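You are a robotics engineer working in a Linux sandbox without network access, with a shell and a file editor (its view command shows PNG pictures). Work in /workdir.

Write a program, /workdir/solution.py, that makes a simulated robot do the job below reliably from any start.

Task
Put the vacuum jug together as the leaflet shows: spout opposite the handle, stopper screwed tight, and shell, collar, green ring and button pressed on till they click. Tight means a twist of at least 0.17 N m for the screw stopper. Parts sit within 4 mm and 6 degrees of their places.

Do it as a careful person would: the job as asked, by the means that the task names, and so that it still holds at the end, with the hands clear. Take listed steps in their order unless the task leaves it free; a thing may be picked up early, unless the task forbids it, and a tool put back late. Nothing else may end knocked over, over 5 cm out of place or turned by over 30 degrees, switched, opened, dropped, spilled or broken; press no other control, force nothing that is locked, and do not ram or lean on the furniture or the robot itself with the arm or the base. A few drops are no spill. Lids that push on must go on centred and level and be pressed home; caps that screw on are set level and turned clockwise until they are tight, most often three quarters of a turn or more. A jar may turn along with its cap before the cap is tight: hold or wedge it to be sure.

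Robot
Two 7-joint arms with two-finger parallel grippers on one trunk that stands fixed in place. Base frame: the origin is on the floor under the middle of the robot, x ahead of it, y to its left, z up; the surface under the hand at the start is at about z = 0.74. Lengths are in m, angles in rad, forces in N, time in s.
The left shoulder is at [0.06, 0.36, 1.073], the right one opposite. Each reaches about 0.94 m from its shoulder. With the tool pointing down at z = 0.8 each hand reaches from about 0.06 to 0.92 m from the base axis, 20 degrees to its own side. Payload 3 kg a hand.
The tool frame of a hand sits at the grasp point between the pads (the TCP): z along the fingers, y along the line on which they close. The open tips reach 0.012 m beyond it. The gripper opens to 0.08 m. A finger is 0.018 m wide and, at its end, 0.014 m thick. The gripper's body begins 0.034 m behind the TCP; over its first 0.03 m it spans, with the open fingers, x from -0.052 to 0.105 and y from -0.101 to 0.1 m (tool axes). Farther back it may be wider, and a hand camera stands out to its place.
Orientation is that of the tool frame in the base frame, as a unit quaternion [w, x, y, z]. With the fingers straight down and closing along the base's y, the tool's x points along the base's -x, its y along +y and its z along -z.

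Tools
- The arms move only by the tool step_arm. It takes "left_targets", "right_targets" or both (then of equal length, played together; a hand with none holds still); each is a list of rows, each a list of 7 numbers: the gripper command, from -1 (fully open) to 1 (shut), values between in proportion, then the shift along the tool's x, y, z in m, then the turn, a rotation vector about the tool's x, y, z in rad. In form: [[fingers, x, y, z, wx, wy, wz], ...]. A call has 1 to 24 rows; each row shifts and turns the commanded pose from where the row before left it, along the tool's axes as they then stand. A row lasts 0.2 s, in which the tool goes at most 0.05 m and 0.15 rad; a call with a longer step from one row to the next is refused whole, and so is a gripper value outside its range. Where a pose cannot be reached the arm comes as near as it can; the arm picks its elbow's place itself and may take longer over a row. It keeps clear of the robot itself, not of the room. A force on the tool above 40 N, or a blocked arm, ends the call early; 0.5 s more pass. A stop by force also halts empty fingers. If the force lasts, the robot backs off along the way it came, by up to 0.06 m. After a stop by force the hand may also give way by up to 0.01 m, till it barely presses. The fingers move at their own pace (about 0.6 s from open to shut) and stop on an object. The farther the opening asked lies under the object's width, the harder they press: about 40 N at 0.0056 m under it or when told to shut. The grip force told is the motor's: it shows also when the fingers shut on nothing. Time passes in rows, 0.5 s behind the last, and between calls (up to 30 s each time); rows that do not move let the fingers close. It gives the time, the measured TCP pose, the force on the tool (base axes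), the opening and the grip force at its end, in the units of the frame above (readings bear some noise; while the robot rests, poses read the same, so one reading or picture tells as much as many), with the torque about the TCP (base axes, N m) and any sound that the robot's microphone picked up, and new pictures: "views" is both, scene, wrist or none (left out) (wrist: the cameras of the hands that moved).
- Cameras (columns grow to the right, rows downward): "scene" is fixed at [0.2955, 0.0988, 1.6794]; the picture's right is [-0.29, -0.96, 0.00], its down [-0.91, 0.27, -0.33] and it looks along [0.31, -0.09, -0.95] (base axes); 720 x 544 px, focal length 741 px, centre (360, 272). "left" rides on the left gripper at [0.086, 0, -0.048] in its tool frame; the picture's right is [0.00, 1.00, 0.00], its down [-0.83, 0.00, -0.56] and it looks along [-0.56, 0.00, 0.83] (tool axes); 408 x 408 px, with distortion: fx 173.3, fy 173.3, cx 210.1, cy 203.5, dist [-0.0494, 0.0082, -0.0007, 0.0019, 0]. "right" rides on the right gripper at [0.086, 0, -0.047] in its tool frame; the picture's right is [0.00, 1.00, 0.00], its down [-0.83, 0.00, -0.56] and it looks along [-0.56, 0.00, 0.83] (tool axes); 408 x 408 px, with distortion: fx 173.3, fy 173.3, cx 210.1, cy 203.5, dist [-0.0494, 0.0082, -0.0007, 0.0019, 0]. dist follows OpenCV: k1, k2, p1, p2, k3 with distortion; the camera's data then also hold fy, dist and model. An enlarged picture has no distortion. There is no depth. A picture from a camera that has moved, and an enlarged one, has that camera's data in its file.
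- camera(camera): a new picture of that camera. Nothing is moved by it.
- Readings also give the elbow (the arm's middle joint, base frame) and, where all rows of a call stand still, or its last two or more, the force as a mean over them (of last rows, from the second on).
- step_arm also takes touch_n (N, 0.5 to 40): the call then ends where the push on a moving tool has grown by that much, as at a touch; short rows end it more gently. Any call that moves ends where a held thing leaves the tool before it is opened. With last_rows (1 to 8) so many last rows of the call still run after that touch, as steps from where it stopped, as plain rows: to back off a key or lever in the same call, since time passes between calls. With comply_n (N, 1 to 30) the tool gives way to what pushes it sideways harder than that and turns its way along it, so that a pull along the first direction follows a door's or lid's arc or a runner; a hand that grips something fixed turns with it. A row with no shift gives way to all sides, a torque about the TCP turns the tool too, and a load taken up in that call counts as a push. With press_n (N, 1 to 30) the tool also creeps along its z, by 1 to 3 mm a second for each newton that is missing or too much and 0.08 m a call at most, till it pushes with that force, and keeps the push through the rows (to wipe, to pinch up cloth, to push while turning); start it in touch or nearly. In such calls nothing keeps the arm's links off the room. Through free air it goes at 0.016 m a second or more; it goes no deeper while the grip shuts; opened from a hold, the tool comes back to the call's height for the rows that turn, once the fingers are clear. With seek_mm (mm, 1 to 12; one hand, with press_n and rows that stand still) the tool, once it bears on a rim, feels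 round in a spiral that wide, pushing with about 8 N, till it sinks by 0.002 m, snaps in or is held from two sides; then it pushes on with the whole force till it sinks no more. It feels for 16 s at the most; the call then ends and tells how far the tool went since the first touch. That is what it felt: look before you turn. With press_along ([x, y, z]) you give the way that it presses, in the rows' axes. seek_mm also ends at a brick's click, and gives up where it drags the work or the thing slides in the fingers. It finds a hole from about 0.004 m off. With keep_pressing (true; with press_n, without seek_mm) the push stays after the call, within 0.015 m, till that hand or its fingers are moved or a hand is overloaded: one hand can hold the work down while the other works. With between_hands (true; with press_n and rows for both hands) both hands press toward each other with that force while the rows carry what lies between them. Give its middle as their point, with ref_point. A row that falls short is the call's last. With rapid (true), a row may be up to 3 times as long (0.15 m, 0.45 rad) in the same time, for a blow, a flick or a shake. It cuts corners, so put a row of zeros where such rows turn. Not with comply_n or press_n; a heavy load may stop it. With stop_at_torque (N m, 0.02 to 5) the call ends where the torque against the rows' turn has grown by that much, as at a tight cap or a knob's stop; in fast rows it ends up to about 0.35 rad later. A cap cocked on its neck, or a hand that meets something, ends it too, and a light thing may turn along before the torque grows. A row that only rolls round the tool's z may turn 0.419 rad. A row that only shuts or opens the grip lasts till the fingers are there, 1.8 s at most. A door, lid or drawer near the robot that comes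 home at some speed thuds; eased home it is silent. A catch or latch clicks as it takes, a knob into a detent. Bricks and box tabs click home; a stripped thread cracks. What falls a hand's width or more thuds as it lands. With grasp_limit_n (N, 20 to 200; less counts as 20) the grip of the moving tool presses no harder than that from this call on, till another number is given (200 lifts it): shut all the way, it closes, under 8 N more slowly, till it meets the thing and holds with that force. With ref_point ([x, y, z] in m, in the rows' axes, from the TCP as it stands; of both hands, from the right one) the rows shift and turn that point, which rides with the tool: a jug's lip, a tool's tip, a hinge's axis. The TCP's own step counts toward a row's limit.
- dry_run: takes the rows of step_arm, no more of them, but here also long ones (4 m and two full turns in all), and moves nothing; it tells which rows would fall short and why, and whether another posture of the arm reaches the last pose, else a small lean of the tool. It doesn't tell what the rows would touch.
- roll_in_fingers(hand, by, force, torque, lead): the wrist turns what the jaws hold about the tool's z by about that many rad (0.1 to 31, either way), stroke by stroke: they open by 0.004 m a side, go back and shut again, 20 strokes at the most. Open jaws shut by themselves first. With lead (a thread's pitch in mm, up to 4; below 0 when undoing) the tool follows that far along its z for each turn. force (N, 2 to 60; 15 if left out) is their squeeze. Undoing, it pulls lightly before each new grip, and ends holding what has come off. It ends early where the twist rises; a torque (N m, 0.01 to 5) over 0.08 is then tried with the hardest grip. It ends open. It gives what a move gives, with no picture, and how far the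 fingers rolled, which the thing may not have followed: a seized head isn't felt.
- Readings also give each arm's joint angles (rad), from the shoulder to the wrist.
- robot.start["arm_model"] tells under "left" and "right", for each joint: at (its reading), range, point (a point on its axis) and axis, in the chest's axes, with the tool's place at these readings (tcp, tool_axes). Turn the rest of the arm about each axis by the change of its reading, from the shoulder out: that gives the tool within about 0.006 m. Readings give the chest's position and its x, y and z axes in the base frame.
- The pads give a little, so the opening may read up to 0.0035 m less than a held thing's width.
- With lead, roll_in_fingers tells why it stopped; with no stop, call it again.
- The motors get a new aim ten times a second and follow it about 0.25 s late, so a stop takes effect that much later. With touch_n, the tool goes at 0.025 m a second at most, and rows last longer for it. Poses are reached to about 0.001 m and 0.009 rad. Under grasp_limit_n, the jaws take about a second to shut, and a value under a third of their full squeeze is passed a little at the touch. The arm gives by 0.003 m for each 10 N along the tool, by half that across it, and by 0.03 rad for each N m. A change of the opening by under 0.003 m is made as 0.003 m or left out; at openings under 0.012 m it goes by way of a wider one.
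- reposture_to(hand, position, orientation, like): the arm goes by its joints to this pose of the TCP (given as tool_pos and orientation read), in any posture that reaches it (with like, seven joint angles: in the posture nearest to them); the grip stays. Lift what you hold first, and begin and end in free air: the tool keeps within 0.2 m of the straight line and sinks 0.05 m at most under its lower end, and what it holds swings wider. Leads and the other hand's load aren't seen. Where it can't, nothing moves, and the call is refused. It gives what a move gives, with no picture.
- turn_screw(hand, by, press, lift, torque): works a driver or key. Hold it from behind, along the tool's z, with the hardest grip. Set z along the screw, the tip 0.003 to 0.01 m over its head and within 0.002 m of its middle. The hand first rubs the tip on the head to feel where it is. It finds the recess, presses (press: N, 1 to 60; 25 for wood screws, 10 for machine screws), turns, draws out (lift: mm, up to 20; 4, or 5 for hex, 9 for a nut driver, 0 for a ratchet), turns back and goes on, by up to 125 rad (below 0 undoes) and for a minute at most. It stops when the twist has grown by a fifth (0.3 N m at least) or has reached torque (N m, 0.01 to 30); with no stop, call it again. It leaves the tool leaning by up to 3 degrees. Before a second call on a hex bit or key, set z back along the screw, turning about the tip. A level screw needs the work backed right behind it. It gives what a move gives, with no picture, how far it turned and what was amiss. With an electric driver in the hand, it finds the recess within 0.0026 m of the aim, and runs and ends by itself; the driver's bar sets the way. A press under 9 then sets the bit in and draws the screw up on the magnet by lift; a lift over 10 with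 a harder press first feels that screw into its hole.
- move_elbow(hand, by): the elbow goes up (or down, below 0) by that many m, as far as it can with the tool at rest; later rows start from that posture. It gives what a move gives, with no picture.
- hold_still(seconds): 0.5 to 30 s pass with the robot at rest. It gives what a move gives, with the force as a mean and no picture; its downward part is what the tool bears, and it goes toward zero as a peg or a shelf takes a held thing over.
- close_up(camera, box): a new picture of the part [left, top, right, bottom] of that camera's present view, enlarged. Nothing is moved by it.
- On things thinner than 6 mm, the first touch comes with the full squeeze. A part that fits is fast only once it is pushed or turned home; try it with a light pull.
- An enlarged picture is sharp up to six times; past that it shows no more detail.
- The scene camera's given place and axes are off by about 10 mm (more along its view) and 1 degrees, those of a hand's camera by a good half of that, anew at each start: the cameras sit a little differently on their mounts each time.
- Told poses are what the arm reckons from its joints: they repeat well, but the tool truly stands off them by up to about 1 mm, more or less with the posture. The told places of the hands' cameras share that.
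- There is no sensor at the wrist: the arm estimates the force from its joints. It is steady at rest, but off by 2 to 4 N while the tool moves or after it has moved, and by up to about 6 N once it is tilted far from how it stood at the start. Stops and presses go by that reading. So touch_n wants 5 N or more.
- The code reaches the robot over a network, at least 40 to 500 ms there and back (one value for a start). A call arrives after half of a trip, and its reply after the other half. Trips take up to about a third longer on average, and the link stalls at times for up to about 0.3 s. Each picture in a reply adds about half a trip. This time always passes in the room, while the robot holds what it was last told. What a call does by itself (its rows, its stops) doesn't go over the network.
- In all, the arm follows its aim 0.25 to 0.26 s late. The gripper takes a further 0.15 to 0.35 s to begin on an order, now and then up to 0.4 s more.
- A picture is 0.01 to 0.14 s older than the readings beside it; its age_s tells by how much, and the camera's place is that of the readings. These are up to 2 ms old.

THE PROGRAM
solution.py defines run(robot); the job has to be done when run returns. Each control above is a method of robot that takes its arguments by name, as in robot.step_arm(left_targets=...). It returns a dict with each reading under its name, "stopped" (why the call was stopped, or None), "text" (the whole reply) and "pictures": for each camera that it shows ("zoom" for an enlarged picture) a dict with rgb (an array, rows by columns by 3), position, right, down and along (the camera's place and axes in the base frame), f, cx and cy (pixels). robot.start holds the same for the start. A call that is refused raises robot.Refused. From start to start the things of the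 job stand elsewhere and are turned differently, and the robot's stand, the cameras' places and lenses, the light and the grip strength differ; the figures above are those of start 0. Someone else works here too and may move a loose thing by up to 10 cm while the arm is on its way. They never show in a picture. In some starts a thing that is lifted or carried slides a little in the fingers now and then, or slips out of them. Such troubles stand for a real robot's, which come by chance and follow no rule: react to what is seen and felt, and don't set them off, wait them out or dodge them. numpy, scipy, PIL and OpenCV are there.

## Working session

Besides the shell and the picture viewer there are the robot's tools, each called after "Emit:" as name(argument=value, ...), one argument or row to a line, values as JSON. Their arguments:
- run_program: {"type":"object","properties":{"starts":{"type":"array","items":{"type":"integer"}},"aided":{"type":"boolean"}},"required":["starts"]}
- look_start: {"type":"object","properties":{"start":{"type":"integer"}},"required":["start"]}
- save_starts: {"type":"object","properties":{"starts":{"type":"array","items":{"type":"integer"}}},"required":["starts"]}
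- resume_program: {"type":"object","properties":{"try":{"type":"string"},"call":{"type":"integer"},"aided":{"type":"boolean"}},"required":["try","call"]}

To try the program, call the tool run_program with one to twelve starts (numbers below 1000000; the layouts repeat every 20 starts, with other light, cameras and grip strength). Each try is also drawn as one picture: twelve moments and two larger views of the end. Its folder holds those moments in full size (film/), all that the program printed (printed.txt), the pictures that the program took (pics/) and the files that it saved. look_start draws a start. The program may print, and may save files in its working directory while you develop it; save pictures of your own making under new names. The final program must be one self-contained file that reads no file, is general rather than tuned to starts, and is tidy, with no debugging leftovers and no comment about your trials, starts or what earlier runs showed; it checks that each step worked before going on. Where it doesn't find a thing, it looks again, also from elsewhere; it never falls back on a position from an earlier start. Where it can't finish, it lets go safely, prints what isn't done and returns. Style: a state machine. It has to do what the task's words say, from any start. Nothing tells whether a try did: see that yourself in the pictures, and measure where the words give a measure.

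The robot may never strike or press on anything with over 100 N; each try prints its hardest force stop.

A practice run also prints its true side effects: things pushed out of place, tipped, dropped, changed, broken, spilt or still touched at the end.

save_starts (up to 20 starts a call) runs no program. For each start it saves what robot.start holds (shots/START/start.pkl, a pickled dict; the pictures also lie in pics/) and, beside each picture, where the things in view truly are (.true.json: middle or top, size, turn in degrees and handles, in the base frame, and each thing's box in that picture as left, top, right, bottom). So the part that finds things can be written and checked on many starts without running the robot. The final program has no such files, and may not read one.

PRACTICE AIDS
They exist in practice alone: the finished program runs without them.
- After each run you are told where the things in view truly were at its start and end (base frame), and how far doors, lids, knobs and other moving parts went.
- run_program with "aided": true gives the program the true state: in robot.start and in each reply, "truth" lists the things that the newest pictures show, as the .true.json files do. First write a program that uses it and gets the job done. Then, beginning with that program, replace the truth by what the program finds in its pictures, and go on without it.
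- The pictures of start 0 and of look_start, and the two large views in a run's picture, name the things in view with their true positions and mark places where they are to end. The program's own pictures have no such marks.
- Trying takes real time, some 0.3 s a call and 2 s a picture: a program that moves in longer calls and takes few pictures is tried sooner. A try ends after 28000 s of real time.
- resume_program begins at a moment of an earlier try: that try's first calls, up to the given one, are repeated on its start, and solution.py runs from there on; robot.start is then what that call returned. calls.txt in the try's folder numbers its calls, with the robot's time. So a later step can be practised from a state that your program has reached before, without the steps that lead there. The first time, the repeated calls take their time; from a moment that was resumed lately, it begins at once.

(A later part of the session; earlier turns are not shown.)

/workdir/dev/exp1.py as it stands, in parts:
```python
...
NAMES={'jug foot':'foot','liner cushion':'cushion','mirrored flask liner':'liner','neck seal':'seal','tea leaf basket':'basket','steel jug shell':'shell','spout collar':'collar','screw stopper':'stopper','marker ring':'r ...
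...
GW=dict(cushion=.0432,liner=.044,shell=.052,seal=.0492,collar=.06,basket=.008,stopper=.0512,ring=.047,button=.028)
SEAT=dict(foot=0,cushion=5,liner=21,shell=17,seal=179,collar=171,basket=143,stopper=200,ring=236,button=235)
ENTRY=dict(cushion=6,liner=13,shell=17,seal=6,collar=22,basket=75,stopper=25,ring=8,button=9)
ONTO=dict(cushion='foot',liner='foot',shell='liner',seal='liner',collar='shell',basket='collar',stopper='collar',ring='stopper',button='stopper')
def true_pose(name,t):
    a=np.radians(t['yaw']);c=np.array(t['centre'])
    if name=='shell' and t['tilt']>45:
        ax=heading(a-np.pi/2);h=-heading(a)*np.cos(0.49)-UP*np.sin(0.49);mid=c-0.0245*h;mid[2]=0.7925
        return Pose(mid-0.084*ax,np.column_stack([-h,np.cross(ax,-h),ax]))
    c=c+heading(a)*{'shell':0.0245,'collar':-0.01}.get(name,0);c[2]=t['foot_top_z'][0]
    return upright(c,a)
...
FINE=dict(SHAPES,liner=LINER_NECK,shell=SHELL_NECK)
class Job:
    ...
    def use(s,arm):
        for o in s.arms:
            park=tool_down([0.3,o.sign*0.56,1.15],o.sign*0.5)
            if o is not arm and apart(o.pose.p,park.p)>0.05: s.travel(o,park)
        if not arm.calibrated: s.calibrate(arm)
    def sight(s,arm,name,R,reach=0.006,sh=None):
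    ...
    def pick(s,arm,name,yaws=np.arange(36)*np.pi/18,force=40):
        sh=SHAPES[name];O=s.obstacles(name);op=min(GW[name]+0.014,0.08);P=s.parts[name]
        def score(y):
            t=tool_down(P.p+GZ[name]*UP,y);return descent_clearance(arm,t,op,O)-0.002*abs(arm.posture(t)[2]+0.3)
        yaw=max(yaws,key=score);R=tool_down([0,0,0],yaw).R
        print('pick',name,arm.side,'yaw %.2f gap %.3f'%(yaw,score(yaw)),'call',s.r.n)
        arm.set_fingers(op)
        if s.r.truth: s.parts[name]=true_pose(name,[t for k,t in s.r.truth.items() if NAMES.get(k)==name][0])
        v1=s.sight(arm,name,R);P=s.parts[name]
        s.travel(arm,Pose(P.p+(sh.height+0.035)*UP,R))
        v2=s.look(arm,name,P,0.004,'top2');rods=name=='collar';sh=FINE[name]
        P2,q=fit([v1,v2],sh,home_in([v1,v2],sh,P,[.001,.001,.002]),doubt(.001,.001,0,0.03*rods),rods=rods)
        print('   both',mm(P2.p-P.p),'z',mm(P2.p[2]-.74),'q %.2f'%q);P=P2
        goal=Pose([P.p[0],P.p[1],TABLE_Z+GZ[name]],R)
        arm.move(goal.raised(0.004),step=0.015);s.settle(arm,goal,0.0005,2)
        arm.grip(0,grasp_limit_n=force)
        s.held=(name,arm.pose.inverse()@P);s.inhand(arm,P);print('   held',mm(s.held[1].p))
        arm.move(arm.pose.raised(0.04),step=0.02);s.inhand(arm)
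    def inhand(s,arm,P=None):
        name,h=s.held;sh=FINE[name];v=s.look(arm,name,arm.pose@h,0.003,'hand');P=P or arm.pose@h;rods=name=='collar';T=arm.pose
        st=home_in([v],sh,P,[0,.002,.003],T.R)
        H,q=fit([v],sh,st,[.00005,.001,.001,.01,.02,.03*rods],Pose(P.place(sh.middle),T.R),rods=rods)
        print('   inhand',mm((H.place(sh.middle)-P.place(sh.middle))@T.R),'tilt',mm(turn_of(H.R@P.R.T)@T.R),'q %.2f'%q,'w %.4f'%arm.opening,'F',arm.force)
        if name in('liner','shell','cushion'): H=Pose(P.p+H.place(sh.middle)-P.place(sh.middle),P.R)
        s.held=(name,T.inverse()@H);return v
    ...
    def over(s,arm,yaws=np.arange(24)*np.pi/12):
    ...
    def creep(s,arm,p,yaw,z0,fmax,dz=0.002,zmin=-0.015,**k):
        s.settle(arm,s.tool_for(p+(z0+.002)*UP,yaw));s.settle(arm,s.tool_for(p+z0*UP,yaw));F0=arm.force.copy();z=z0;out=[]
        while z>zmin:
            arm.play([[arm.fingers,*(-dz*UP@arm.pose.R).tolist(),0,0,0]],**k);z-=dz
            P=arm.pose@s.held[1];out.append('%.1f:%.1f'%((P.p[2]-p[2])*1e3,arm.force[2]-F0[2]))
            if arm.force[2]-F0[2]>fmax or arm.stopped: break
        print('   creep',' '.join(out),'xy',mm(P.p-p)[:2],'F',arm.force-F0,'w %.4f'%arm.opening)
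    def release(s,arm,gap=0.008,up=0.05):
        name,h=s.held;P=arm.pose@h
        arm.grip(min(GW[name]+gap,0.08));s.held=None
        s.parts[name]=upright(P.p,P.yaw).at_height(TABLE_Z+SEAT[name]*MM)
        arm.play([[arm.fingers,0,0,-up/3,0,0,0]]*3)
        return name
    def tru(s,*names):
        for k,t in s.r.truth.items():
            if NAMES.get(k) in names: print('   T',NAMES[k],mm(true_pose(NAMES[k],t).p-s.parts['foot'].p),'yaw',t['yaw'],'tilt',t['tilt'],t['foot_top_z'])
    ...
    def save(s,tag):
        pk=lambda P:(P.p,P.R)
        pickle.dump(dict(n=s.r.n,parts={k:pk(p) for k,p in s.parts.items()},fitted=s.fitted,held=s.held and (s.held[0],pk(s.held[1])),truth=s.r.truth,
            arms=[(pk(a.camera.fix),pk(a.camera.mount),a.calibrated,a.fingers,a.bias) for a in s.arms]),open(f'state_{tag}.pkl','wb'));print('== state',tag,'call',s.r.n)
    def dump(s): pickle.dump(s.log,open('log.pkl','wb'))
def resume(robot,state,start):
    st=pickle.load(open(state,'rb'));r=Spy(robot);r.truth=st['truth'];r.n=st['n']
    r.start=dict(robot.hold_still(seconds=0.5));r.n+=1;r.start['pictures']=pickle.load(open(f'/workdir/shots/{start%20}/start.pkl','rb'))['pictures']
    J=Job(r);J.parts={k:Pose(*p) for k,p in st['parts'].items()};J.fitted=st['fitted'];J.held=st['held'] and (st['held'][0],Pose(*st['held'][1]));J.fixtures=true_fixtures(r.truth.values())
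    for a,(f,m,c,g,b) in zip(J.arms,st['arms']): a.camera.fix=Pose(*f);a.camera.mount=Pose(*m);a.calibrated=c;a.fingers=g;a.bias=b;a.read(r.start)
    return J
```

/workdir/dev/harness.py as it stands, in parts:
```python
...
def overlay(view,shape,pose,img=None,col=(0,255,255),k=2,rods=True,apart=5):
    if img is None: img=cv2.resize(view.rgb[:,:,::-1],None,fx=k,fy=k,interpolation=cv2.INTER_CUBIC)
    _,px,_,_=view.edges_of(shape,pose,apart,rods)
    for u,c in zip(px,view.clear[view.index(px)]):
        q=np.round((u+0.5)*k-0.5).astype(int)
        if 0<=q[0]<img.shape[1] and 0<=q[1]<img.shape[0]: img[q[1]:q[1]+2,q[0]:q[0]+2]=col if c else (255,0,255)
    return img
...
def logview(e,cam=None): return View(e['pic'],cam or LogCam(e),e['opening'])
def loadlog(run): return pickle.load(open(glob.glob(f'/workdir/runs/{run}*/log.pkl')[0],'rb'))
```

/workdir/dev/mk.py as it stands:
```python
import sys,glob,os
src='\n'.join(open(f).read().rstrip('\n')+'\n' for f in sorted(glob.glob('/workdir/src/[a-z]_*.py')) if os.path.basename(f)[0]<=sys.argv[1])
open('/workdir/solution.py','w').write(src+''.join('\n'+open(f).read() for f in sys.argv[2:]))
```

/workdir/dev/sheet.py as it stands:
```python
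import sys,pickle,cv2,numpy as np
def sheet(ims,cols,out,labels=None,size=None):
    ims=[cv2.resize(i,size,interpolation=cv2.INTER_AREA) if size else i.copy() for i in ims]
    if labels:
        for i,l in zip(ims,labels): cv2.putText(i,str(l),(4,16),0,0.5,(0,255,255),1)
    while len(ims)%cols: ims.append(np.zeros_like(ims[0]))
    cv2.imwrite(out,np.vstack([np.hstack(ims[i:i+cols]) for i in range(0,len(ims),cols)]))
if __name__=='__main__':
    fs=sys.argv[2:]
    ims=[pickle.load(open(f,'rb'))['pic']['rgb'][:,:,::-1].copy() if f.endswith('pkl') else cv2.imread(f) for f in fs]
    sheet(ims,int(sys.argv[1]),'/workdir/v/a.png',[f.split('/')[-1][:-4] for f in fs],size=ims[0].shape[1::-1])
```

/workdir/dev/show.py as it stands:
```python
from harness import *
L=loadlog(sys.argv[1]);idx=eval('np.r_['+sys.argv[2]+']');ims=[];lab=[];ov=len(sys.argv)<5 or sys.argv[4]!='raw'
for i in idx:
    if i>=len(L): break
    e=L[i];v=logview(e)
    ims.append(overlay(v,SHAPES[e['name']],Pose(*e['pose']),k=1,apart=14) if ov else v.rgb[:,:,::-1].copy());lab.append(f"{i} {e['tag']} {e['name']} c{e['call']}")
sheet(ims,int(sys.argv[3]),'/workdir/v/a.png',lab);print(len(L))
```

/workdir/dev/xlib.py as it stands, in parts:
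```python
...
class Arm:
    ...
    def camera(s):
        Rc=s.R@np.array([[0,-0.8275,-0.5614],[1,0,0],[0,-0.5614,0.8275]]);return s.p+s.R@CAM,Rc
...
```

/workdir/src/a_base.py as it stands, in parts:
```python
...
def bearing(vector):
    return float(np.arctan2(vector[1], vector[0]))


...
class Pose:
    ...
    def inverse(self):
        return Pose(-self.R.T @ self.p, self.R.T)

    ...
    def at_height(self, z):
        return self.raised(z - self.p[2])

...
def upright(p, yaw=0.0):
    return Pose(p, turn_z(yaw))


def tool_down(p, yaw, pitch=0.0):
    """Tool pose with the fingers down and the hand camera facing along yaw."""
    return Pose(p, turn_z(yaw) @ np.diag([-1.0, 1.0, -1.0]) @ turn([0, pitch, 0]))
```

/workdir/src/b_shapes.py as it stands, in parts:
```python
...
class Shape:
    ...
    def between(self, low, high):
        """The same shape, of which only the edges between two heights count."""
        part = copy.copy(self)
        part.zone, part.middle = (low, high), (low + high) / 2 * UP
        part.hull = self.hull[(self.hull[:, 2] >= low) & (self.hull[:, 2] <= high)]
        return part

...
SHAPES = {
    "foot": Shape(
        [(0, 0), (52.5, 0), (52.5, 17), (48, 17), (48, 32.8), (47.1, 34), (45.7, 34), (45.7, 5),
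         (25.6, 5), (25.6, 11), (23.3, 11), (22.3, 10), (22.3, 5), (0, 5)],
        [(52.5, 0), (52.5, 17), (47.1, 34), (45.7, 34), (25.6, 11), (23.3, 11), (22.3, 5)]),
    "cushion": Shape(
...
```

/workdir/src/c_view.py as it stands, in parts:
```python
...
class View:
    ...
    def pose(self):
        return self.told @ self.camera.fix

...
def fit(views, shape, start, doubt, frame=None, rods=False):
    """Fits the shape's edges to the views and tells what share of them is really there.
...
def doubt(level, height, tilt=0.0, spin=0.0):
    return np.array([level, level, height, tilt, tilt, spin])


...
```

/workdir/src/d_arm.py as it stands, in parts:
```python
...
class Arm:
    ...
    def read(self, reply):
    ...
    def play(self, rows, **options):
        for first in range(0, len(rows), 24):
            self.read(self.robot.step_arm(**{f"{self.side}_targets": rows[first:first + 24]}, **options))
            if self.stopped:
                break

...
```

```bash
cd /workdir; for s in 1 5; do grep -n -B22 -A1 "   joints" runs/012_start$s/printed.txt | cut -c1-170; done; cd dev; python3 - <<'E'
from harness import *
for r in ('012_start1','012_start5'):
    print([(i,e['tag']) for i,e in enumerate(loadlog(r)) if e['name']=='shell'][:6])
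E
```

```text
18-   top liner [-0.52  0.2  -0.12] q 0.90 h 0.093
19-   both [-0.07 -0.16 -0.02] z -0.02 q 0.73
20-   inhand [-0.01 -0.07 -0.1 ] tilt [-0.96 -0.46 -0.  ] q 0.94 w 0.0425 F [ 0.3 -0.7  0.8]
21-   held [  0.77   0.05 156.56]
22-   inhand [-0.01 -0.    0.01] tilt [-0.73 -1.05  0.  ] q 0.95 w 0.0425 F [ 0.5 -2.2 -3.6]
23-   top foot [ 0.48  0.13 -0.44] q 0.80 h 0.232
24-   hover foot [-0.05 -0.02  0.09] z 0.09 q 0.64 yaw 4.97
25-   inhand [-0.   -0.01  0.01] tilt [-1.23  2.63  0.  ] q 0.92 w 0.0425 F [-0.1 -0.6 -0.4]
26-   creep 2.7:0.1 1.0:1.4 0.1:3.3 xy [ 0.02 -0.46] F [-0.4  1.6  3.3] w 0.0425
27-   top liner [-0.27  0.08 -0.12] q 0.90 h 0.093
28-liner off [-0.26 -0.38 21.  ]
29-   T liner [ 0.67  0.2  21.  ] yaw -60.0 tilt 0 [0.761, 0.925]
30-== state liner call 71
31-erect 0.8 1 0.0 [0.03 0.03 1.16] call 71
32-   lying [-0.78 -1.47 -0.01] [ 0.    0.   -9.07] q 0.54
33-   lying2 [-0.35  0.4   0.12] [-0.    0.    3.31] q 0.58
34-   at [-0.17  0.28 -0.14] [ 0.7 -1.   0.8]
35-   w 0.0515 [ 0.7 -1.1  0.8]
36-   pivot [1.03 0.34 0.54] [ -46.95 -259.16  -33.78] q 0.71 w 0.0511 [ 0.3 -1.1 -1.3]
37-   T shell [-26.3  253.07  52.5 ] yaw 80.0 tilt 75 [0.695, 0.904]
38-   pivot [-4.96 -0.58  1.08] [   1.3  -613.21    5.11] q 0.39 w 0.0507 [-2.7 -2.4 -1.8]
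39-   T shell [ 29.11 195.49  11.  ] yaw -4.0 tilt 40 [0.751, 0.992]
40:   joints [1.136, -0.328, -0.834, 2.749, 0.367, 0.771, -2.047] -2.14
41-     # 85 step_arm stopped in row 1 (left hand): the force on the tool changed by as much as was asked; the commanded pose now lies on the row's line, as far along as 
18-   top liner [-0.53 -0.25 -0.11] q 0.89 h 0.083
19-   both [-0.01  0.01 -0.18] z -0.18 q 0.90
20-   inhand [ 0.01 -0.29 -0.21] tilt [-3.14 -1.38  0.  ] q 0.95 w 0.0428 F [ 1.5 -1.9 -0.2]
21-   held [  0.55  -0.04 157.34]
22-   inhand [0.01 0.   0.02] tilt [-3.31 -0.49  0.  ] q 0.97 w 0.0428 F [ 0.6 -2.9 -3.1]
23-   top foot [ 0.03  0.21 -0.66] q 0.78 h 0.224
24-   hover foot [ 0.05  0.   -0.49] z -0.49 q 0.78 yaw 5.50
25-   inhand [ 0.01  0.01 -0.  ] tilt [-2.61  0.01 -0.  ] q 0.96 w 0.0428 F [ 0.  -1.6 -1.9]
26-   creep 3.6:0.3 1.6:0.7 -0.3:1.6 -0.6:5.3 xy [ 0.27 -0.01] F [-1.4 -0.7  5.3] w 0.0428
27-   top liner [-0.16  0.1  -0.54] q 0.86 h 0.083
28-liner off [ 0.1   0.09 21.  ]
29-   T liner [ 0.64  1.01 21.  ] yaw 58.0 tilt 0 [0.761, 0.925]
30-== state liner call 81
31-erect 0.8 1 0.0 [0.03 0.03 1.24] call 81
32-   lying [-0.09 -1.82 -0.4 ] [ 0.    0.   -6.23] q 0.58
33-   lying2 [-0.7   0.4   0.61] [-0.    0.   -0.41] q 0.56
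34-   at [0.28 0.25 0.45] [-0.9 -1.2  3.1]
35-   w 0.0513 [-0.9 -1.3  3.2]
36-   pivot [-0.24  1.1   1.39] [  -9.57 -255.81    6.86] q 0.59 w 0.051 [-2.5 -2.2  1.1]
37-   T shell [-218.34  124.62   52.5 ] yaw 116.0 tilt 75 [0.695, 0.904]
38-   pivot [ 0.09 -0.3   0.27] [ -11.24 -449.35  -17.37] q 0.50 w 0.0507 [-0.3 -1.5 -1. ]
39-   T shell [-159.9   133.29    4.  ] yaw 3.0 tilt 25 [0.744, 0.97]
40:   joints [0.447, -0.398, -0.307, 2.88, 0.475, 0.885, -2.234] -2.22
41-     # 96 step_arm stopped in row 2 (left hand): the force on the tool changed by as much as was asked; the commanded pose now lies on the row's line, as far along as 
[(23, 'lying'), (24, 'lying2'), (25, 'lifted'), (26, 'upright'), (27, 'top'), (28, 'top2')]
[(23, 'lying'), (24, 'lying2'), (25, 'lifted'), (26, 'upright'), (27, 'top'), (28, 'top2')]
```

```bash
cd /workdir/dev; python3 - <<'E'
from harness import *
ims=[]
for r in ('012_start1','012_start5'):
    L=loadlog(r)
    for i in (23,24,25,26):
        e=L[i];v=logview(e);P=Pose(*e['pose'])
        ims.append(overlay(v,SHAPES['shell'],P,k=1,apart=10))
L=loadlog('012_start5')
for e in [L[-8],L[-7],L[-2],L[-1]]: ims.append(overlay(logview(e),SHAPES['shell'],Pose(*e['pose']),k=1,apart=10))
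sheet(ims,4,'../v/a.png')
E
```

```text
(no output)
```

View /workdir/v/a.png

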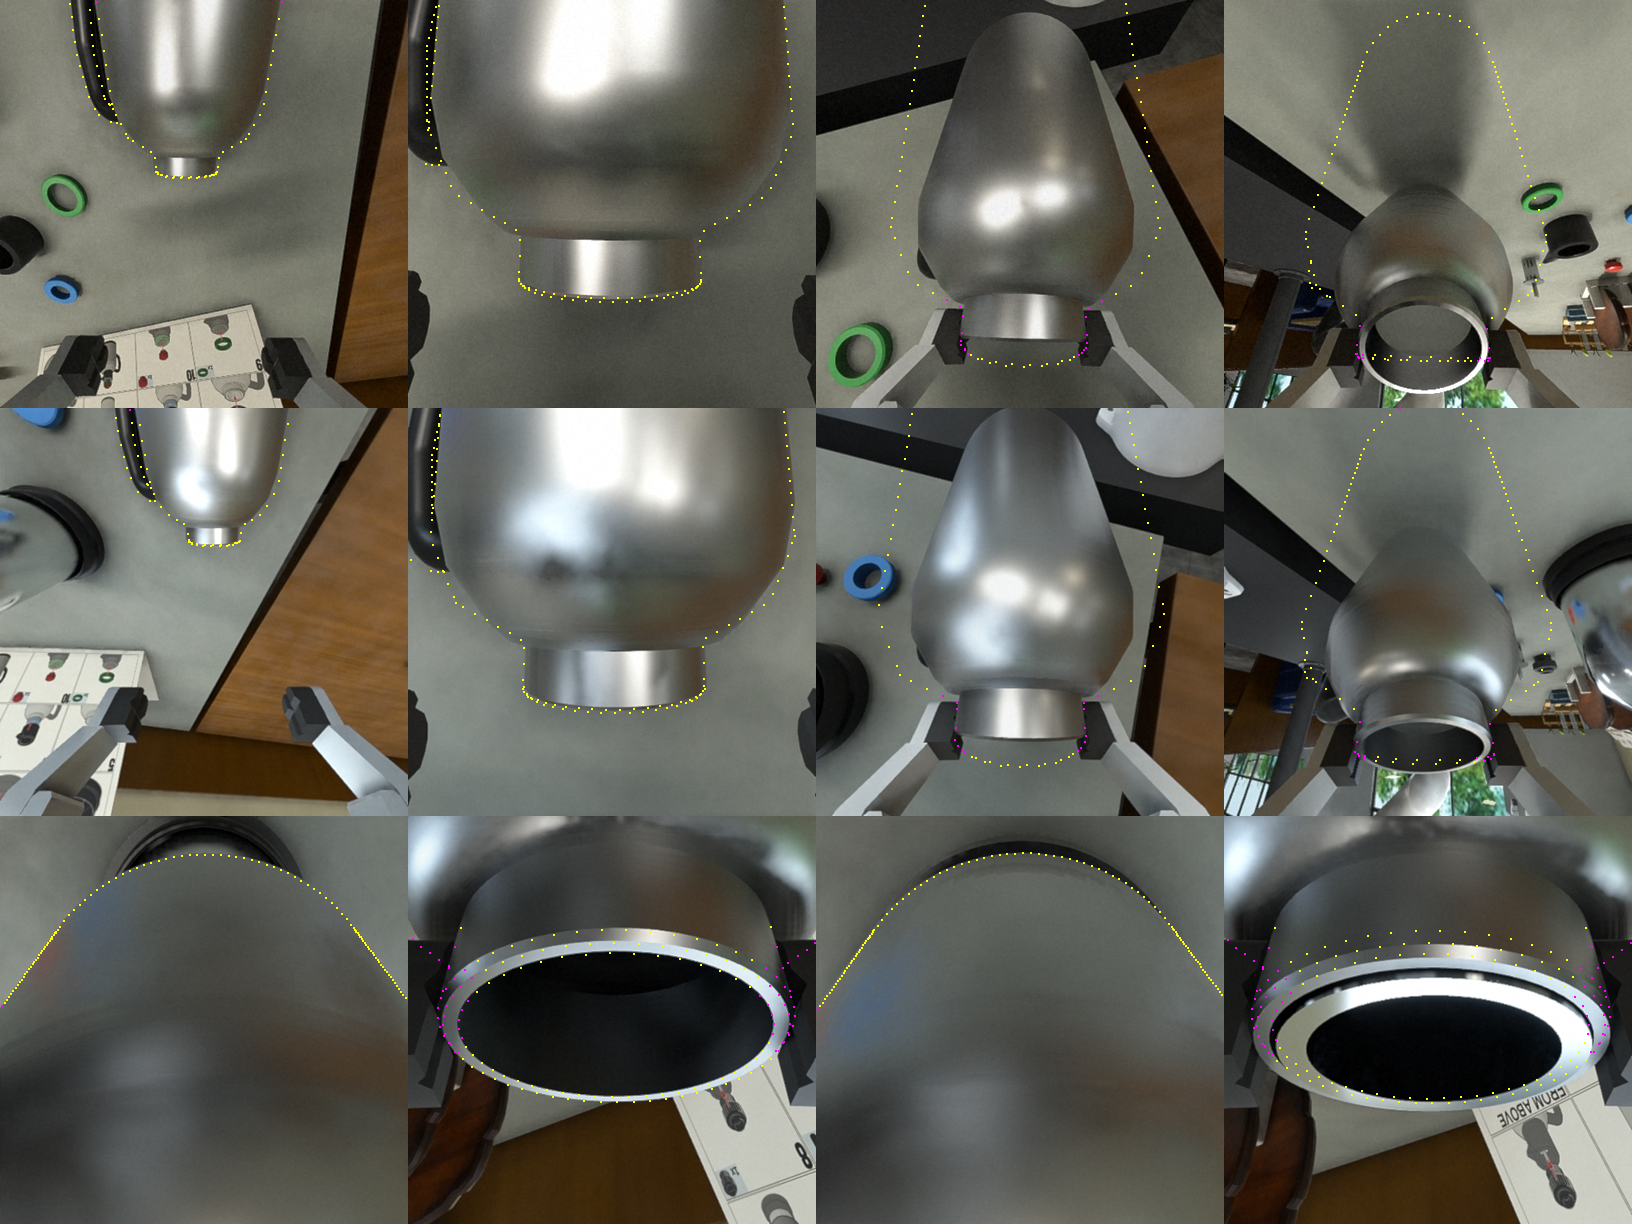

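```bash
cd /workdir; sed -i 's/shell=17,seal/shell=16,seal/' dev/exp1.py; cat > dev/r2.py <<'E'
def run(robot):
    J=resume(robot,'/workdir/runs/012_start5/state_shell.pkl',5)
    try:
        L,A=J.arms
        L.play([[1,0,0,-0.008,0,0,0]]);J.fitted.append(J.release(L));J.parts['shell']=upright(J.parts['foot'].at_height(.756).p,J.parts['shell'].yaw)
        J.pick(L,'seal',force=20);p,yaw=J.over(L);J.creep(L,p,yaw,0.008,12,dz=0.0015);J.fitted.append(J.release(L));J.sight(L,'seal',tool_down([0,0,0],yaw).R);J.tru('seal');J.save('seal')
        y=J.parts['collar'].yaw;J.pick(L,'collar',[y+np.pi/2,y-np.pi/2],200);C=L.pose@J.held[1]
        FINE['shell']=SHAPES['shell'].between(.1,.169)
        yaw=bearing(-L.pose.R[:,0])+J.parts['shell'].yaw-C.yaw
        p,yaw=J.over(L,[yaw]);J.creep(L,p,yaw,0.024,30,dz=0.002,zmin=-0.025);J.inhand(L);J.tru('collar','shell');L.play([[1,0,0,-0.008,0,0,0]]);J.fitted.append(J.release(L))
        J.sight(L,'collar',tool_down([0,0,0],yaw).R);J.tru('collar','shell');J.save('collar')
    finally: J.dump()
E
python3 dev/mk.py e dev/exp1.py dev/r2.py; python3 -c "import solution"
```

```text
(no output)
```

Emit:
resume_program(
  try="runs/012_start5",
  call=147,
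  aided=true,
)

```text
start 5: the program ran to its end; ended at 259 s after 89 calls; force stops 0; side effects: none; picture: runs/013_start5/film.png
truly, at the start (base frame, m): jug foot middle [0.491, 0.087, 0.757], turned 1.0 degrees; liner cushion middle [0.622, 0.073, 0.748], turned 16.0 degrees; mirrored flask liner middle [0.518, 0.235, 0.822], turned 73.0 degrees; neck seal middle [0.365, 0.09, 0.747], turned -3.0 degrees; tea leaf basket middle [0.39, -0.106, 0.781], turned -142.0 degrees; steel jug shell middle [0.352, 0.226, 0.781], turned 108.0 degrees; spout collar middle [0.547, -0.042, 0.763], turned -179.0 degrees; screw stopper middle [0.449, -0.221, 0.762], turned 120.0 degrees; marker ring middle [0.301, -0.122, 0.745], turned -171.0 degrees; pouring button middle [0.381, 0.026, 0.751], turned 70.0 degrees; oval serving board middle [0.626, -0.46, 0.832], turned -90.0 degrees; jug leaflet middle [0.82, 0.029, 0.873], turned -75.0 degrees; oval serving board middle [0.684, -0.46, 0.832], turned -90.0 degrees; oval serving board middle [0.568, -0.46, 0.832], turned -90.0 degrees; oval serving board middle [0.742, -0.46, 0.832], turned -90.0 degrees; board holder middle [0.654, -0.46, 0.777], turned -90.0 degrees
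truly, at the end (base frame, m): jug foot middle [0.493, 0.087, 0.757], turned 2.0 degrees; liner cushion middle [0.493, 0.087, 0.753], turned -63.0 degrees; mirrored flask liner middle [0.493, 0.086, 0.843], turned 59.0 degrees; neck seal middle [0.494, 0.086, 0.926], turned -29.0 degrees; tea leaf basket middle [0.39, -0.106, 0.781], turned -142.0 degrees; steel jug shell middle [0.478, 0.067, 0.84], turned 55.0 degrees; spout collar middle [0.628, -0.071, 0.763], turned 177.0 degrees; screw stopper middle [0.449, -0.221, 0.762], turned 120.0 degrees; marker ring middle [0.301, -0.122, 0.745], turned -171.0 degrees; pouring button middle [0.381, 0.026, 0.751], turned 70.0 degrees; oval serving board middle [0.568, -0.46, 0.832], turned -90.0 degrees; jug leaflet middle [0.82, 0.029, 0.873], turned -75.0 degrees
pick seal left yaw 5.93 gap 0.012 call 151
   top seal [-0.59 -0.27 -0.35] q 0.97 h 0.245
   both [-0.01 -0.04 -0.31] z -0.31 q 0.84
   inhand [-0.01 -2.06 -0.2 ] tilt [ 0.54  3.94 -0.  ] q 0.21 w 0.0258 F [-2.5 -0.8  4.9]
   held [-0.67 -2.06 21.27]
   inhand [-0.   -0.2   0.09] tilt [-12.28  -1.09   0.  ] q 0.19 w 0.0258 F [-0.7 -1.6 -0.6]
   top liner [ 1.15 -0.21 -0.28] q 0.92 h 0.083
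   hover liner [-0.02 -0.1   0.07] z 21.07 q 0.72 yaw 5.50
   inhand [ 0.   -1.   -0.07] tilt [ 1.12 -4.93  0.  ] q 0.16 w 0.0258 F [-0.3 -1.1  0.2]
   creep 7.0:0.2 5.6:-0.2 4.3:-0.4 3.0:0.2 0.6:0.9 0.0:1.2 -0.3:4.6 -0.4:7.7 -0.4:9.7 -0.5:13.3 xy [ 1.16 -0.39] F [ 1.9 -0.2 13.3] w 0.0258
   top seal [-0.62  1.08  0.23] q 0.68 h 0.084
   T seal [  2.64   1.01 179.  ] yaw -29.0 tilt 0 [0.919, 0.933]
== state seal call 188
pick collar left yaw -1.55 gap -0.001 call 188
   top collar [-0.38 -0.28 -0.61] q 0.58 h 0.084
   both [ 0.01  0.05 -0.98] z -0.98 q 0.26
   inhand [0.03 0.84 3.16] tilt [ -1.02  -2.   -26.29] q 0.10 w 0.0000 F [ 2.4 -3.1  0.5]
   held [-0.09  1.35 41.09]
   inhand [-0.01 -0.17 -2.9 ] tilt [ 2.47  4.09 21.25] q 0.17 w 0.0000 F [-0.8 -0.5  1.2]
   top shell [ 1.76 -0.77 -1.16] q 0.45 h 0.083
   hover shell [-0.08  0.03 -1.43] z 14.57 q 0.39 yaw 2.44
   inhand [-0.02 -0.94 -3.04] tilt [ -0.81   2.75 -12.2 ] q 0.25 w 0.0000 F [ 0.5 -1.8  1.5]
   creep 21.6:1.6 19.5:1.6 17.5:1.1 16.0:1.2 13.4:1.0 11.4:0.2 9.4:0.4 7.3:0.0 5.4:0.7 4.0:0.0 2.0:1.5 -0.4:1.4 -0.9:4.4 -1.2:7.6 -1.4:11.3 -1.8:15.4 -1.9:18.6 -1.9:24.9 -2.0:26.9 -1.9:31.4 xy [ 1.71 -2.09] F [-6.3  2.8 31.4] w 0.0000
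   inhand [-0.01  1.67 -3.07] tilt [-1.92  1.96  8.21] q 0.28 w 0.0000 F [-5.4  0.6 32.6]
   T shell [ 2.69 -0.92 16.  ] yaw 55.0 tilt 0 [0.756, 0.924]
   T collar [ 147.62 -158.51    0.  ] yaw 177.0 tilt 0 [0.74, 0.787]
   top collar [-0.68  1.26 -0.19] q 0.19 h 0.084
   T shell [ 1.69  0.08 16.  ] yaw 55.0 tilt 0 [0.756, 0.924]
   T collar [ 147.62 -158.51    0.  ] yaw 177.0 tilt 0 [0.74, 0.787]
== state collar call 236
```

```bash
cd /workdir/dev; python3 show.py 013_start5 0:10,13,14 4; cd ..; python3 - <<'E'
s=open('dev/exp1.py').read()
s=s.replace("'q %.2f'%q);P=P2\n","'q %.2f'%q);P=P2\n        if q<0.4:\n            s.r.camera(camera=arm.side);s.parts[name]=true_pose(name,[t for k,t in s.r.truth.items() if NAMES.get(k)==name][0]);y=s.parts[name].yaw\n            return s.pick(arm,name,[y+np.pi/2,y-np.pi/2] if name=='collar' else yaws,force)\n")
open('dev/exp1.py','w').write(s)
E
cat > dev/r2.py <<'E'
def run(robot):
    J=resume(robot,'/workdir/runs/013_start5/state_seal.pkl',5)
    try:
        L,A=J.arms;J.use(A);L=A
        y=J.parts['collar'].yaw;J.pick(L,'collar',[y+np.pi/2+d for d in (-.6,-.3,0,.3,.6,np.pi-.6,np.pi-.3,np.pi,np.pi+.3,np.pi+.6)],200);C=L.pose@J.held[1]
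        FINE['shell']=SHAPES['shell'].between(.1,.169)
        yaw=bearing(-L.pose.R[:,0])+J.parts['shell'].yaw-C.yaw
        p,yaw=J.over(L,[yaw]);J.creep(L,p,yaw,0.024,30,dz=0.002,zmin=-0.025);J.inhand(L);J.tru('collar','shell');L.play([[1,0,0,-0.008,0,0,0]]);J.fitted.append(J.release(L))
        J.sight(L,'collar',tool_down([0,0,0],yaw).R);J.tru('collar','shell');J.save('collar')
    finally: J.dump()
E
python3 dev/mk.py e dev/exp1.py dev/r2.py; python3 -c "import solution"
```

```text
17
```

View /workdir/v/a.png

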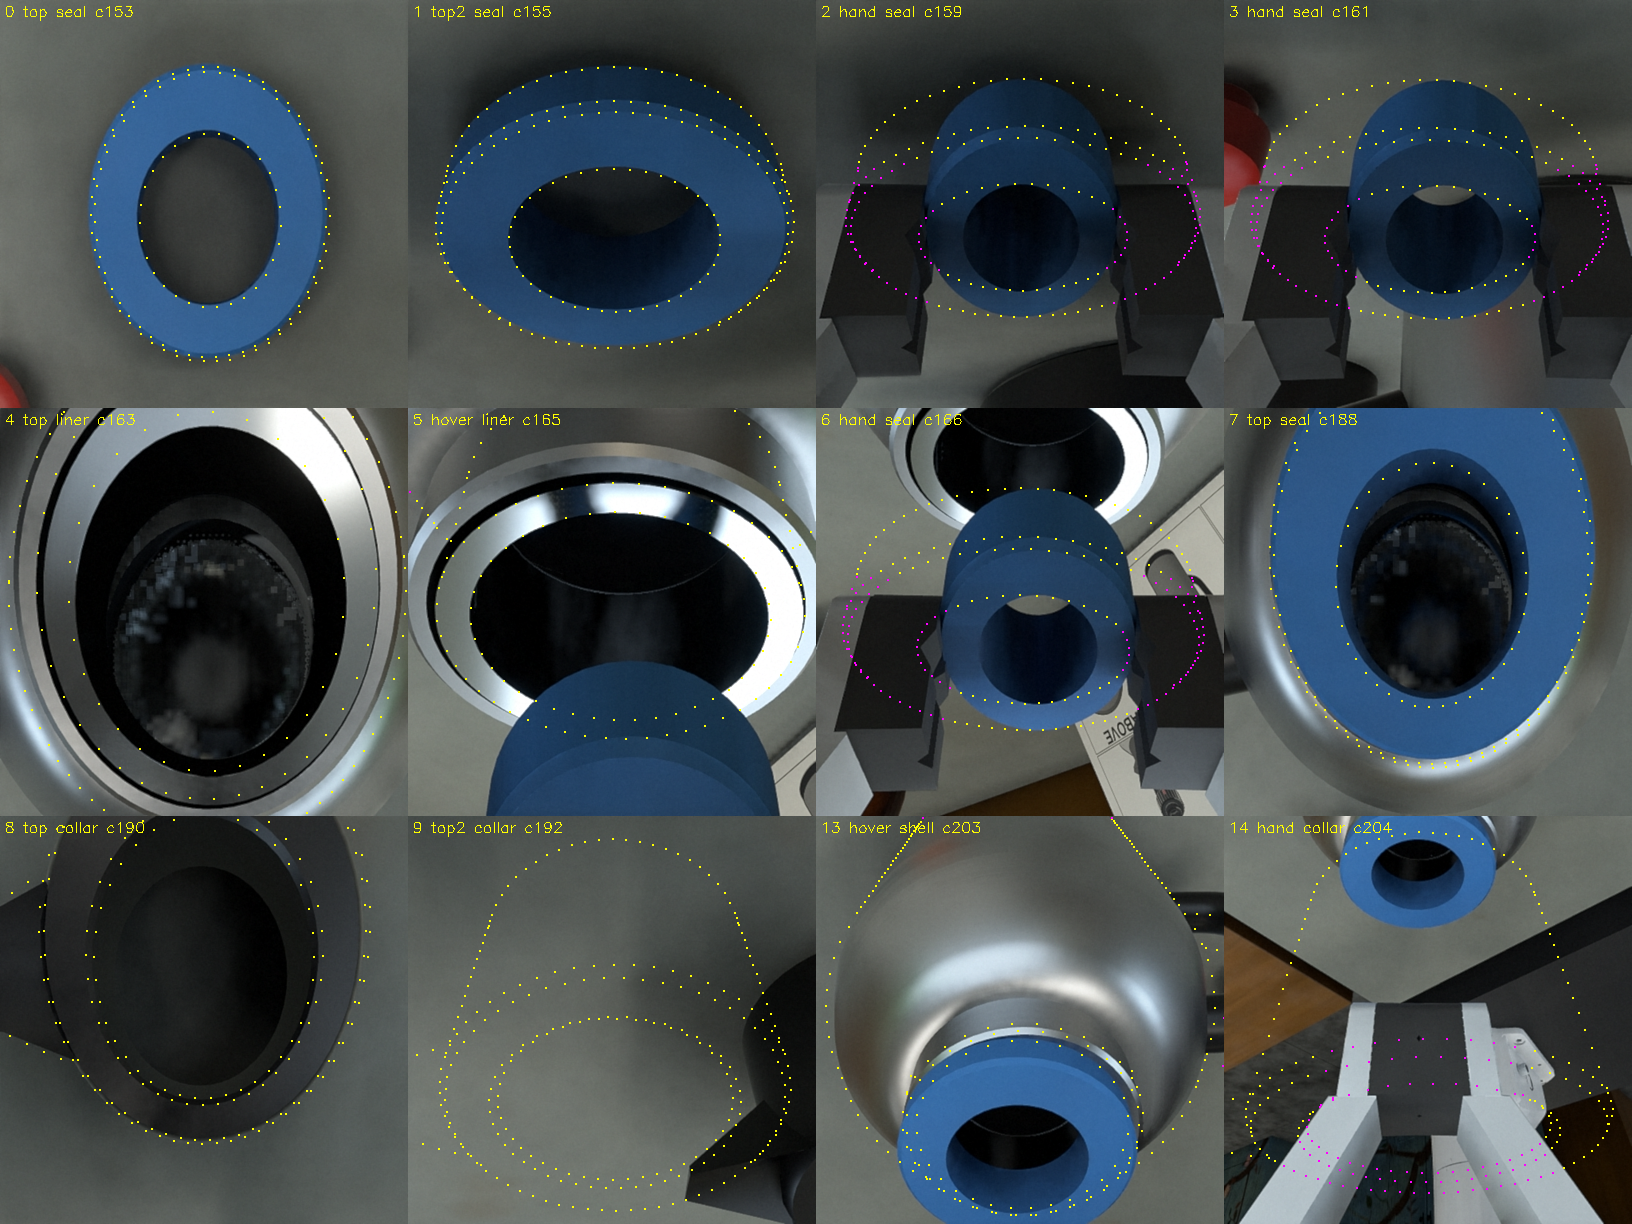

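Emit:
resume_program(
  try="runs/013_start5",
  call=188,
  aided=true,
)

```text
start 5: the program ran to its end; ended at 296 s after 69 calls; force stops 0; side effects: none; picture: runs/014_start5/film.png
truly, at the start (base frame, m): jug foot middle [0.491, 0.087, 0.757], turned 1.0 degrees; liner cushion middle [0.622, 0.073, 0.748], turned 16.0 degrees; mirrored flask liner middle [0.518, 0.235, 0.822], turned 73.0 degrees; neck seal middle [0.365, 0.09, 0.747], turned -3.0 degrees; tea leaf basket middle [0.39, -0.106, 0.781], turned -142.0 degrees; steel jug shell middle [0.352, 0.226, 0.781], turned 108.0 degrees; spout collar middle [0.547, -0.042, 0.763], turned -179.0 degrees; screw stopper middle [0.449, -0.221, 0.762], turned 120.0 degrees; marker ring middle [0.301, -0.122, 0.745], turned -171.0 degrees; pouring button middle [0.381, 0.026, 0.751], turned 70.0 degrees; oval serving board middle [0.626, -0.46, 0.832], turned -90.0 degrees; jug leaflet middle [0.82, 0.029, 0.873], turned -75.0 degrees; oval serving board middle [0.684, -0.46, 0.832], turned -90.0 degrees; oval serving board middle [0.568, -0.46, 0.832], turned -90.0 degrees; oval serving board middle [0.742, -0.46, 0.832], turned -90.0 degrees; board holder middle [0.654, -0.46, 0.777], turned -90.0 degrees
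truly, at the end (base frame, m): jug foot middle [0.492, 0.087, 0.757], turned 1.0 degrees; mirrored flask liner middle [0.493, 0.087, 0.843], turned 59.0 degrees; neck seal middle [0.369, 0.012, 0.76], turned 97.0 degrees; tea leaf basket middle [0.39, -0.106, 0.781], turned -142.0 degrees; steel jug shell middle [0.478, 0.067, 0.84], turned 54.0 degrees; spout collar middle [0.627, -0.071, 0.763], turned 177.0 degrees; screw stopper middle [0.449, -0.221, 0.762], turned 120.0 degrees; marker ring middle [0.301, -0.122, 0.745], turned -171.0 degrees; pouring button middle [0.381, 0.024, 0.751], turned 81.0 degrees; jug leaflet middle [0.82, 0.029, 0.873], turned -75.0 degrees
cal right [ 1.92 -2.85  3.03] [1.28 2.8  2.01 0.66 2.44 2.04 0.15] [0.12 0.14 0.18 0.21 0.13 0.2  0.53]
   foot vs truth [2.05 2.85 0.  ] mount [ 85.75   0.08 -46.  ] [ 84.8   0.2 -46.2]
pick collar right yaw 1.89 gap 0.028 call 204
   top collar [ 1.96 -0.01 -0.84] q 0.66 h 0.196
   both [ 0.02  0.   -2.14] z -2.14 q 0.40
   inhand [-0.    0.88 -1.1 ] tilt [  0.56   6.19 -10.47] q 0.09 w 0.0000 F [0.9 0.1 1.5]
   held [-0.46  1.12 36.73]
   inhand [ 0.02 -1.64  2.1 ] tilt [ 4.13 -5.48 14.94] q 0.09 w 0.0000 F [0.9 1.1 1. ]
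   top shell [ 1.18 -1.4  -1.16] q 0.60 h 0.095
   hover shell [ 0.    0.03 -1.27] z 14.73 q 0.56 yaw 5.87
   inhand [ 0.   -1.24  1.93] tilt [ 0.63  3.49 -4.09] q 0.16 w 0.0000 F [ 1.3  0.  -0.9]
   creep 22.3:1.7 19.9:0.4 17.9:0.9 16.9:0.5 14.3:0.9 12.7:0.1 10.2:0.9 8.0:0.3 6.2:0.6 3.9:0.9 1.9:1.3 0.0:-0.1 -1.4:0.7 -3.4:0.4 -5.5:-0.2 -7.3:-0.1 -9.4:0.4 -11.4:0.7 -13.3:1.6 -15.6:0.8 -17.6:0.9 -19.7:0.7 -21.9:0.5 -23.9:1.6 -26.1:1.6 xy [-0.39  0.46] F [ 0.3 -0.2  1.6] w 0.0000
   inhand [ 0.03  1.94 -0.83] tilt [  0.34  -3.15 -17.31] q 0.18 w 0.0000 F [0.8 0.8 2.5]
   T shell [-0.36 -2.77 16.  ] yaw 55.0 tilt 0 [0.756, 0.924]
   T collar [ 144.58 -161.36    0.  ] yaw 177.0 tilt 0 [0.74, 0.787]
   top collar [-1.06 -0.4  -0.2 ] q 0.25 h 0.095
   T shell [-0.01 -3.01 16.  ] yaw 54.0 tilt 0 [0.756, 0.924]
   T collar [ 144.58 -161.36    0.  ] yaw 177.0 tilt 0 [0.74, 0.787]
== state collar call 257
```

```bash
cd /workdir; python3 - <<'E'
s=open('dev/exp1.py').read()
s=s.replace("        if q<0.4:\n","        if fit([v2],sh,P,doubt(.0003,.0003))[1]<0.35:\n")
s=s.replace("        s.held=(name,arm.pose.inverse()@P);s.inhand(arm,P)","        assert arm.opening>0.004\n        s.held=(name,arm.pose.inverse()@P);s.inhand(arm,P)")
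open('dev/exp1.py','w').write(s)
E
cat > dev/r2.py <<'E'
def run(robot):
    J=resume(robot,'/workdir/runs/013_start5/state_seal.pkl',5)
    try:
        L,A=J.arms
        y=J.parts['collar'].yaw;J.pick(L,'collar',[y+np.pi/2,y-np.pi/2],200);C=L.pose@J.held[1]
        ONTO['collar']='seal'
        yaw=bearing(-L.pose.R[:,0])+J.parts['shell'].yaw-C.yaw
        p,yaw=J.over(L,[yaw]);J.creep(L,p,yaw,0.024,30,dz=0.002,zmin=-0.025);J.inhand(L);J.tru('collar','shell');L.play([[1,0,0,-0.008,0,0,0]]);J.fitted.append(J.release(L))
        J.sight(L,'collar',tool_down([0,0,0],yaw).R);J.tru('collar','shell');J.save('collar')
        J.pick(L,'basket',force=20);p,yaw=J.over(L);J.creep(L,p,yaw,0.06,4,dz=0.003,zmin=-0.01);J.tru('basket');J.fitted.append(J.release(L))
        J.sight(L,'collar',tool_down([0,0,0],yaw).R);J.tru('basket','collar');J.save('basket')
        J.pick(L,'stopper',force=200);p,yaw=J.over(L,[bearing(J.parts['foot'].p-L.shoulder)+1.7]);J.creep(L,p,yaw,0.025,8,dz=0.002,zmin=-0.01);J.inhand(L);J.tru('stopper','collar');J.save('stopper')
    finally: J.dump()
E
python3 dev/mk.py e dev/exp1.py dev/r2.py; python3 -c "import solution"
```

```text
(no output)
```

Emit:
resume_program(
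  try="runs/013_start5",
  call=188,
  aided=true,
)

```text
start 5: the program ran to its end; ended at 354 s after 137 calls; force stops 2, the hardest at 40 N; side effects: vj stopper is still touched; picture: runs/015_start5/film.png
truly, at the start (base frame, m): jug foot middle [0.491, 0.087, 0.757], turned 1.0 degrees; liner cushion middle [0.622, 0.073, 0.748], turned 16.0 degrees; mirrored flask liner middle [0.518, 0.235, 0.822], turned 73.0 degrees; neck seal middle [0.365, 0.09, 0.747], turned -3.0 degrees; tea leaf basket middle [0.39, -0.106, 0.781], turned -142.0 degrees; steel jug shell middle [0.352, 0.226, 0.781], turned 108.0 degrees; spout collar middle [0.547, -0.042, 0.763], turned -179.0 degrees; screw stopper middle [0.449, -0.221, 0.762], turned 120.0 degrees; marker ring middle [0.301, -0.122, 0.745], turned -171.0 degrees; pouring button middle [0.381, 0.026, 0.751], turned 70.0 degrees; oval serving board middle [0.626, -0.46, 0.832], turned -90.0 degrees; jug leaflet middle [0.82, 0.029, 0.873], turned -75.0 degrees; oval serving board middle [0.684, -0.46, 0.832], turned -90.0 degrees; oval serving board middle [0.568, -0.46, 0.832], turned -90.0 degrees; oval serving board middle [0.742, -0.46, 0.832], turned -90.0 degrees; board holder middle [0.654, -0.46, 0.777], turned -90.0 degrees
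truly, at the end (base frame, m): jug foot middle [0.493, 0.087, 0.757], turned 2.0 degrees; mirrored flask liner middle [0.494, 0.087, 0.843], turned 61.0 degrees; tea leaf basket middle [0.494, 0.088, 0.916], turned -120.0 degrees; steel jug shell middle [0.479, 0.067, 0.84], turned 55.0 degrees; spout collar middle [0.613, 0.215, 0.763], turned 153.0 degrees; screw stopper middle [0.494, 0.086, 0.951], turned -104.0 degrees; marker ring middle [0.301, -0.122, 0.745], turned -171.0 degrees; jug leaflet middle [0.82, 0.029, 0.873], turned -75.0 degrees; oval serving board middle [0.568, -0.46, 0.832], turned -90.0 degrees
r: 2, the hardest at 40 N']
   inhand [-0.05  0.46 -0.17] tilt [-0.83 -1.44  0.  ] q 0.76 w 0.0507 F [ 0.7 -2.5  2.1]
   held [-0.4  -0.24 33.55]
     # 297 step_arm None ['stops so far: 2, the hardest at 40 N']
   inhand [-0.02  0.01  0.01] tilt [-0.24  0.48  0.  ] q 0.78 w 0.0507 F [-0.7  0.5  1.8]
     # 299 step_arm None ['stops so far: 2, the hardest at 40 N']
     # 300 step_arm None ['stops so far: 2, the hardest at 40 N']
   top collar [1.59 1.11 0.03] q 0.24 h 0.084
     # 302 step_arm None ['stops so far: 2, the hardest at 40 N']
   hover collar [-0.36  0.37 -2.07] z 168.93 q 0.20 yaw 1.13
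   inhand [-0.01  0.01  2.83] tilt [-1.7  -0.71 -0.  ] q 0.78 w 0.0503 F [-0.5 -1.   1.3]
     # 305 step_arm None ['stops so far: 2, the hardest at 40 N']
     # 306 step_arm None ['stops so far: 2, the hardest at 40 N']
     # 307 step_arm None ['stops so far: 2, the hardest at 40 N']
     # 308 step_arm None ['stops so far: 2, the hardest at 40 N']
     # 309 step_arm None ['stops so far: 2, the hardest at 40 N']
     # 310 step_arm None ['stops so far: 2, the hardest at 40 N']
     # 311 step_arm None ['stops so far: 2, the hardest at 40 N']
     # 312 step_arm None ['stops so far: 2, the hardest at 40 N']
     # 313 step_arm None ['stops so far: 2, the hardest at 40 N']
     # 314 step_arm None ['stops so far: 2, the hardest at 40 N']
     # 315 step_arm None ['stops so far: 2, the hardest at 40 N']
     # 316 step_arm None ['stops so far: 2, the hardest at 40 N']
     # 317 step_arm None ['stops so far: 2, the hardest at 40 N']
     # 318 step_arm None ['stops so far: 2, the hardest at 40 N']
     # 319 step_arm None ['stops so far: 2, the hardest at 40 N']
     # 320 step_arm None ['stops so far: 2, the hardest at 40 N']
     # 321 step_arm None ['stops so far: 2, the hardest at 40 N']
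     # 322 step_arm None ['stops so far: 2, the hardest at 40 N']
     # 323 step_arm None ['stops so far: 2, the hardest at 40 N']
     # 324 step_arm None ['stops so far: 2, the hardest at 40 N']
   creep 22.6:0.1 21.1:-1.0 19.4:-1.0 17.2:-1.1 15.0:-2.7 12.8:-3.1 10.8:-2.3 9.3:-2.0 6.7:-1.1 4.8:-2.1 2.6:-2.1 1.3:-1.8 -1.6:-1.6 -2.7:-1.6 -4.9:-1.9 -7.4:-2.4 -8.6:-2.1 -11.0:-0.7 xy [-0.01 -0.48] F [-2.3  1.8 -0.7] w 0.0503
   inhand [ 0.   -0.01 -0.01] tilt [-0.03 -0.15 -0.  ] q 0.79 w 0.0503 F [-2.2 -1.8  1. ]
   T collar [131.55 123.47  -1.  ] yaw 153.0 tilt 179 [0.739, 0.787]
   T stopper [  3.64  -0.99 189.  ] yaw -104.0 tilt 0 [0.929, 0.973]
== state stopper call 325
```

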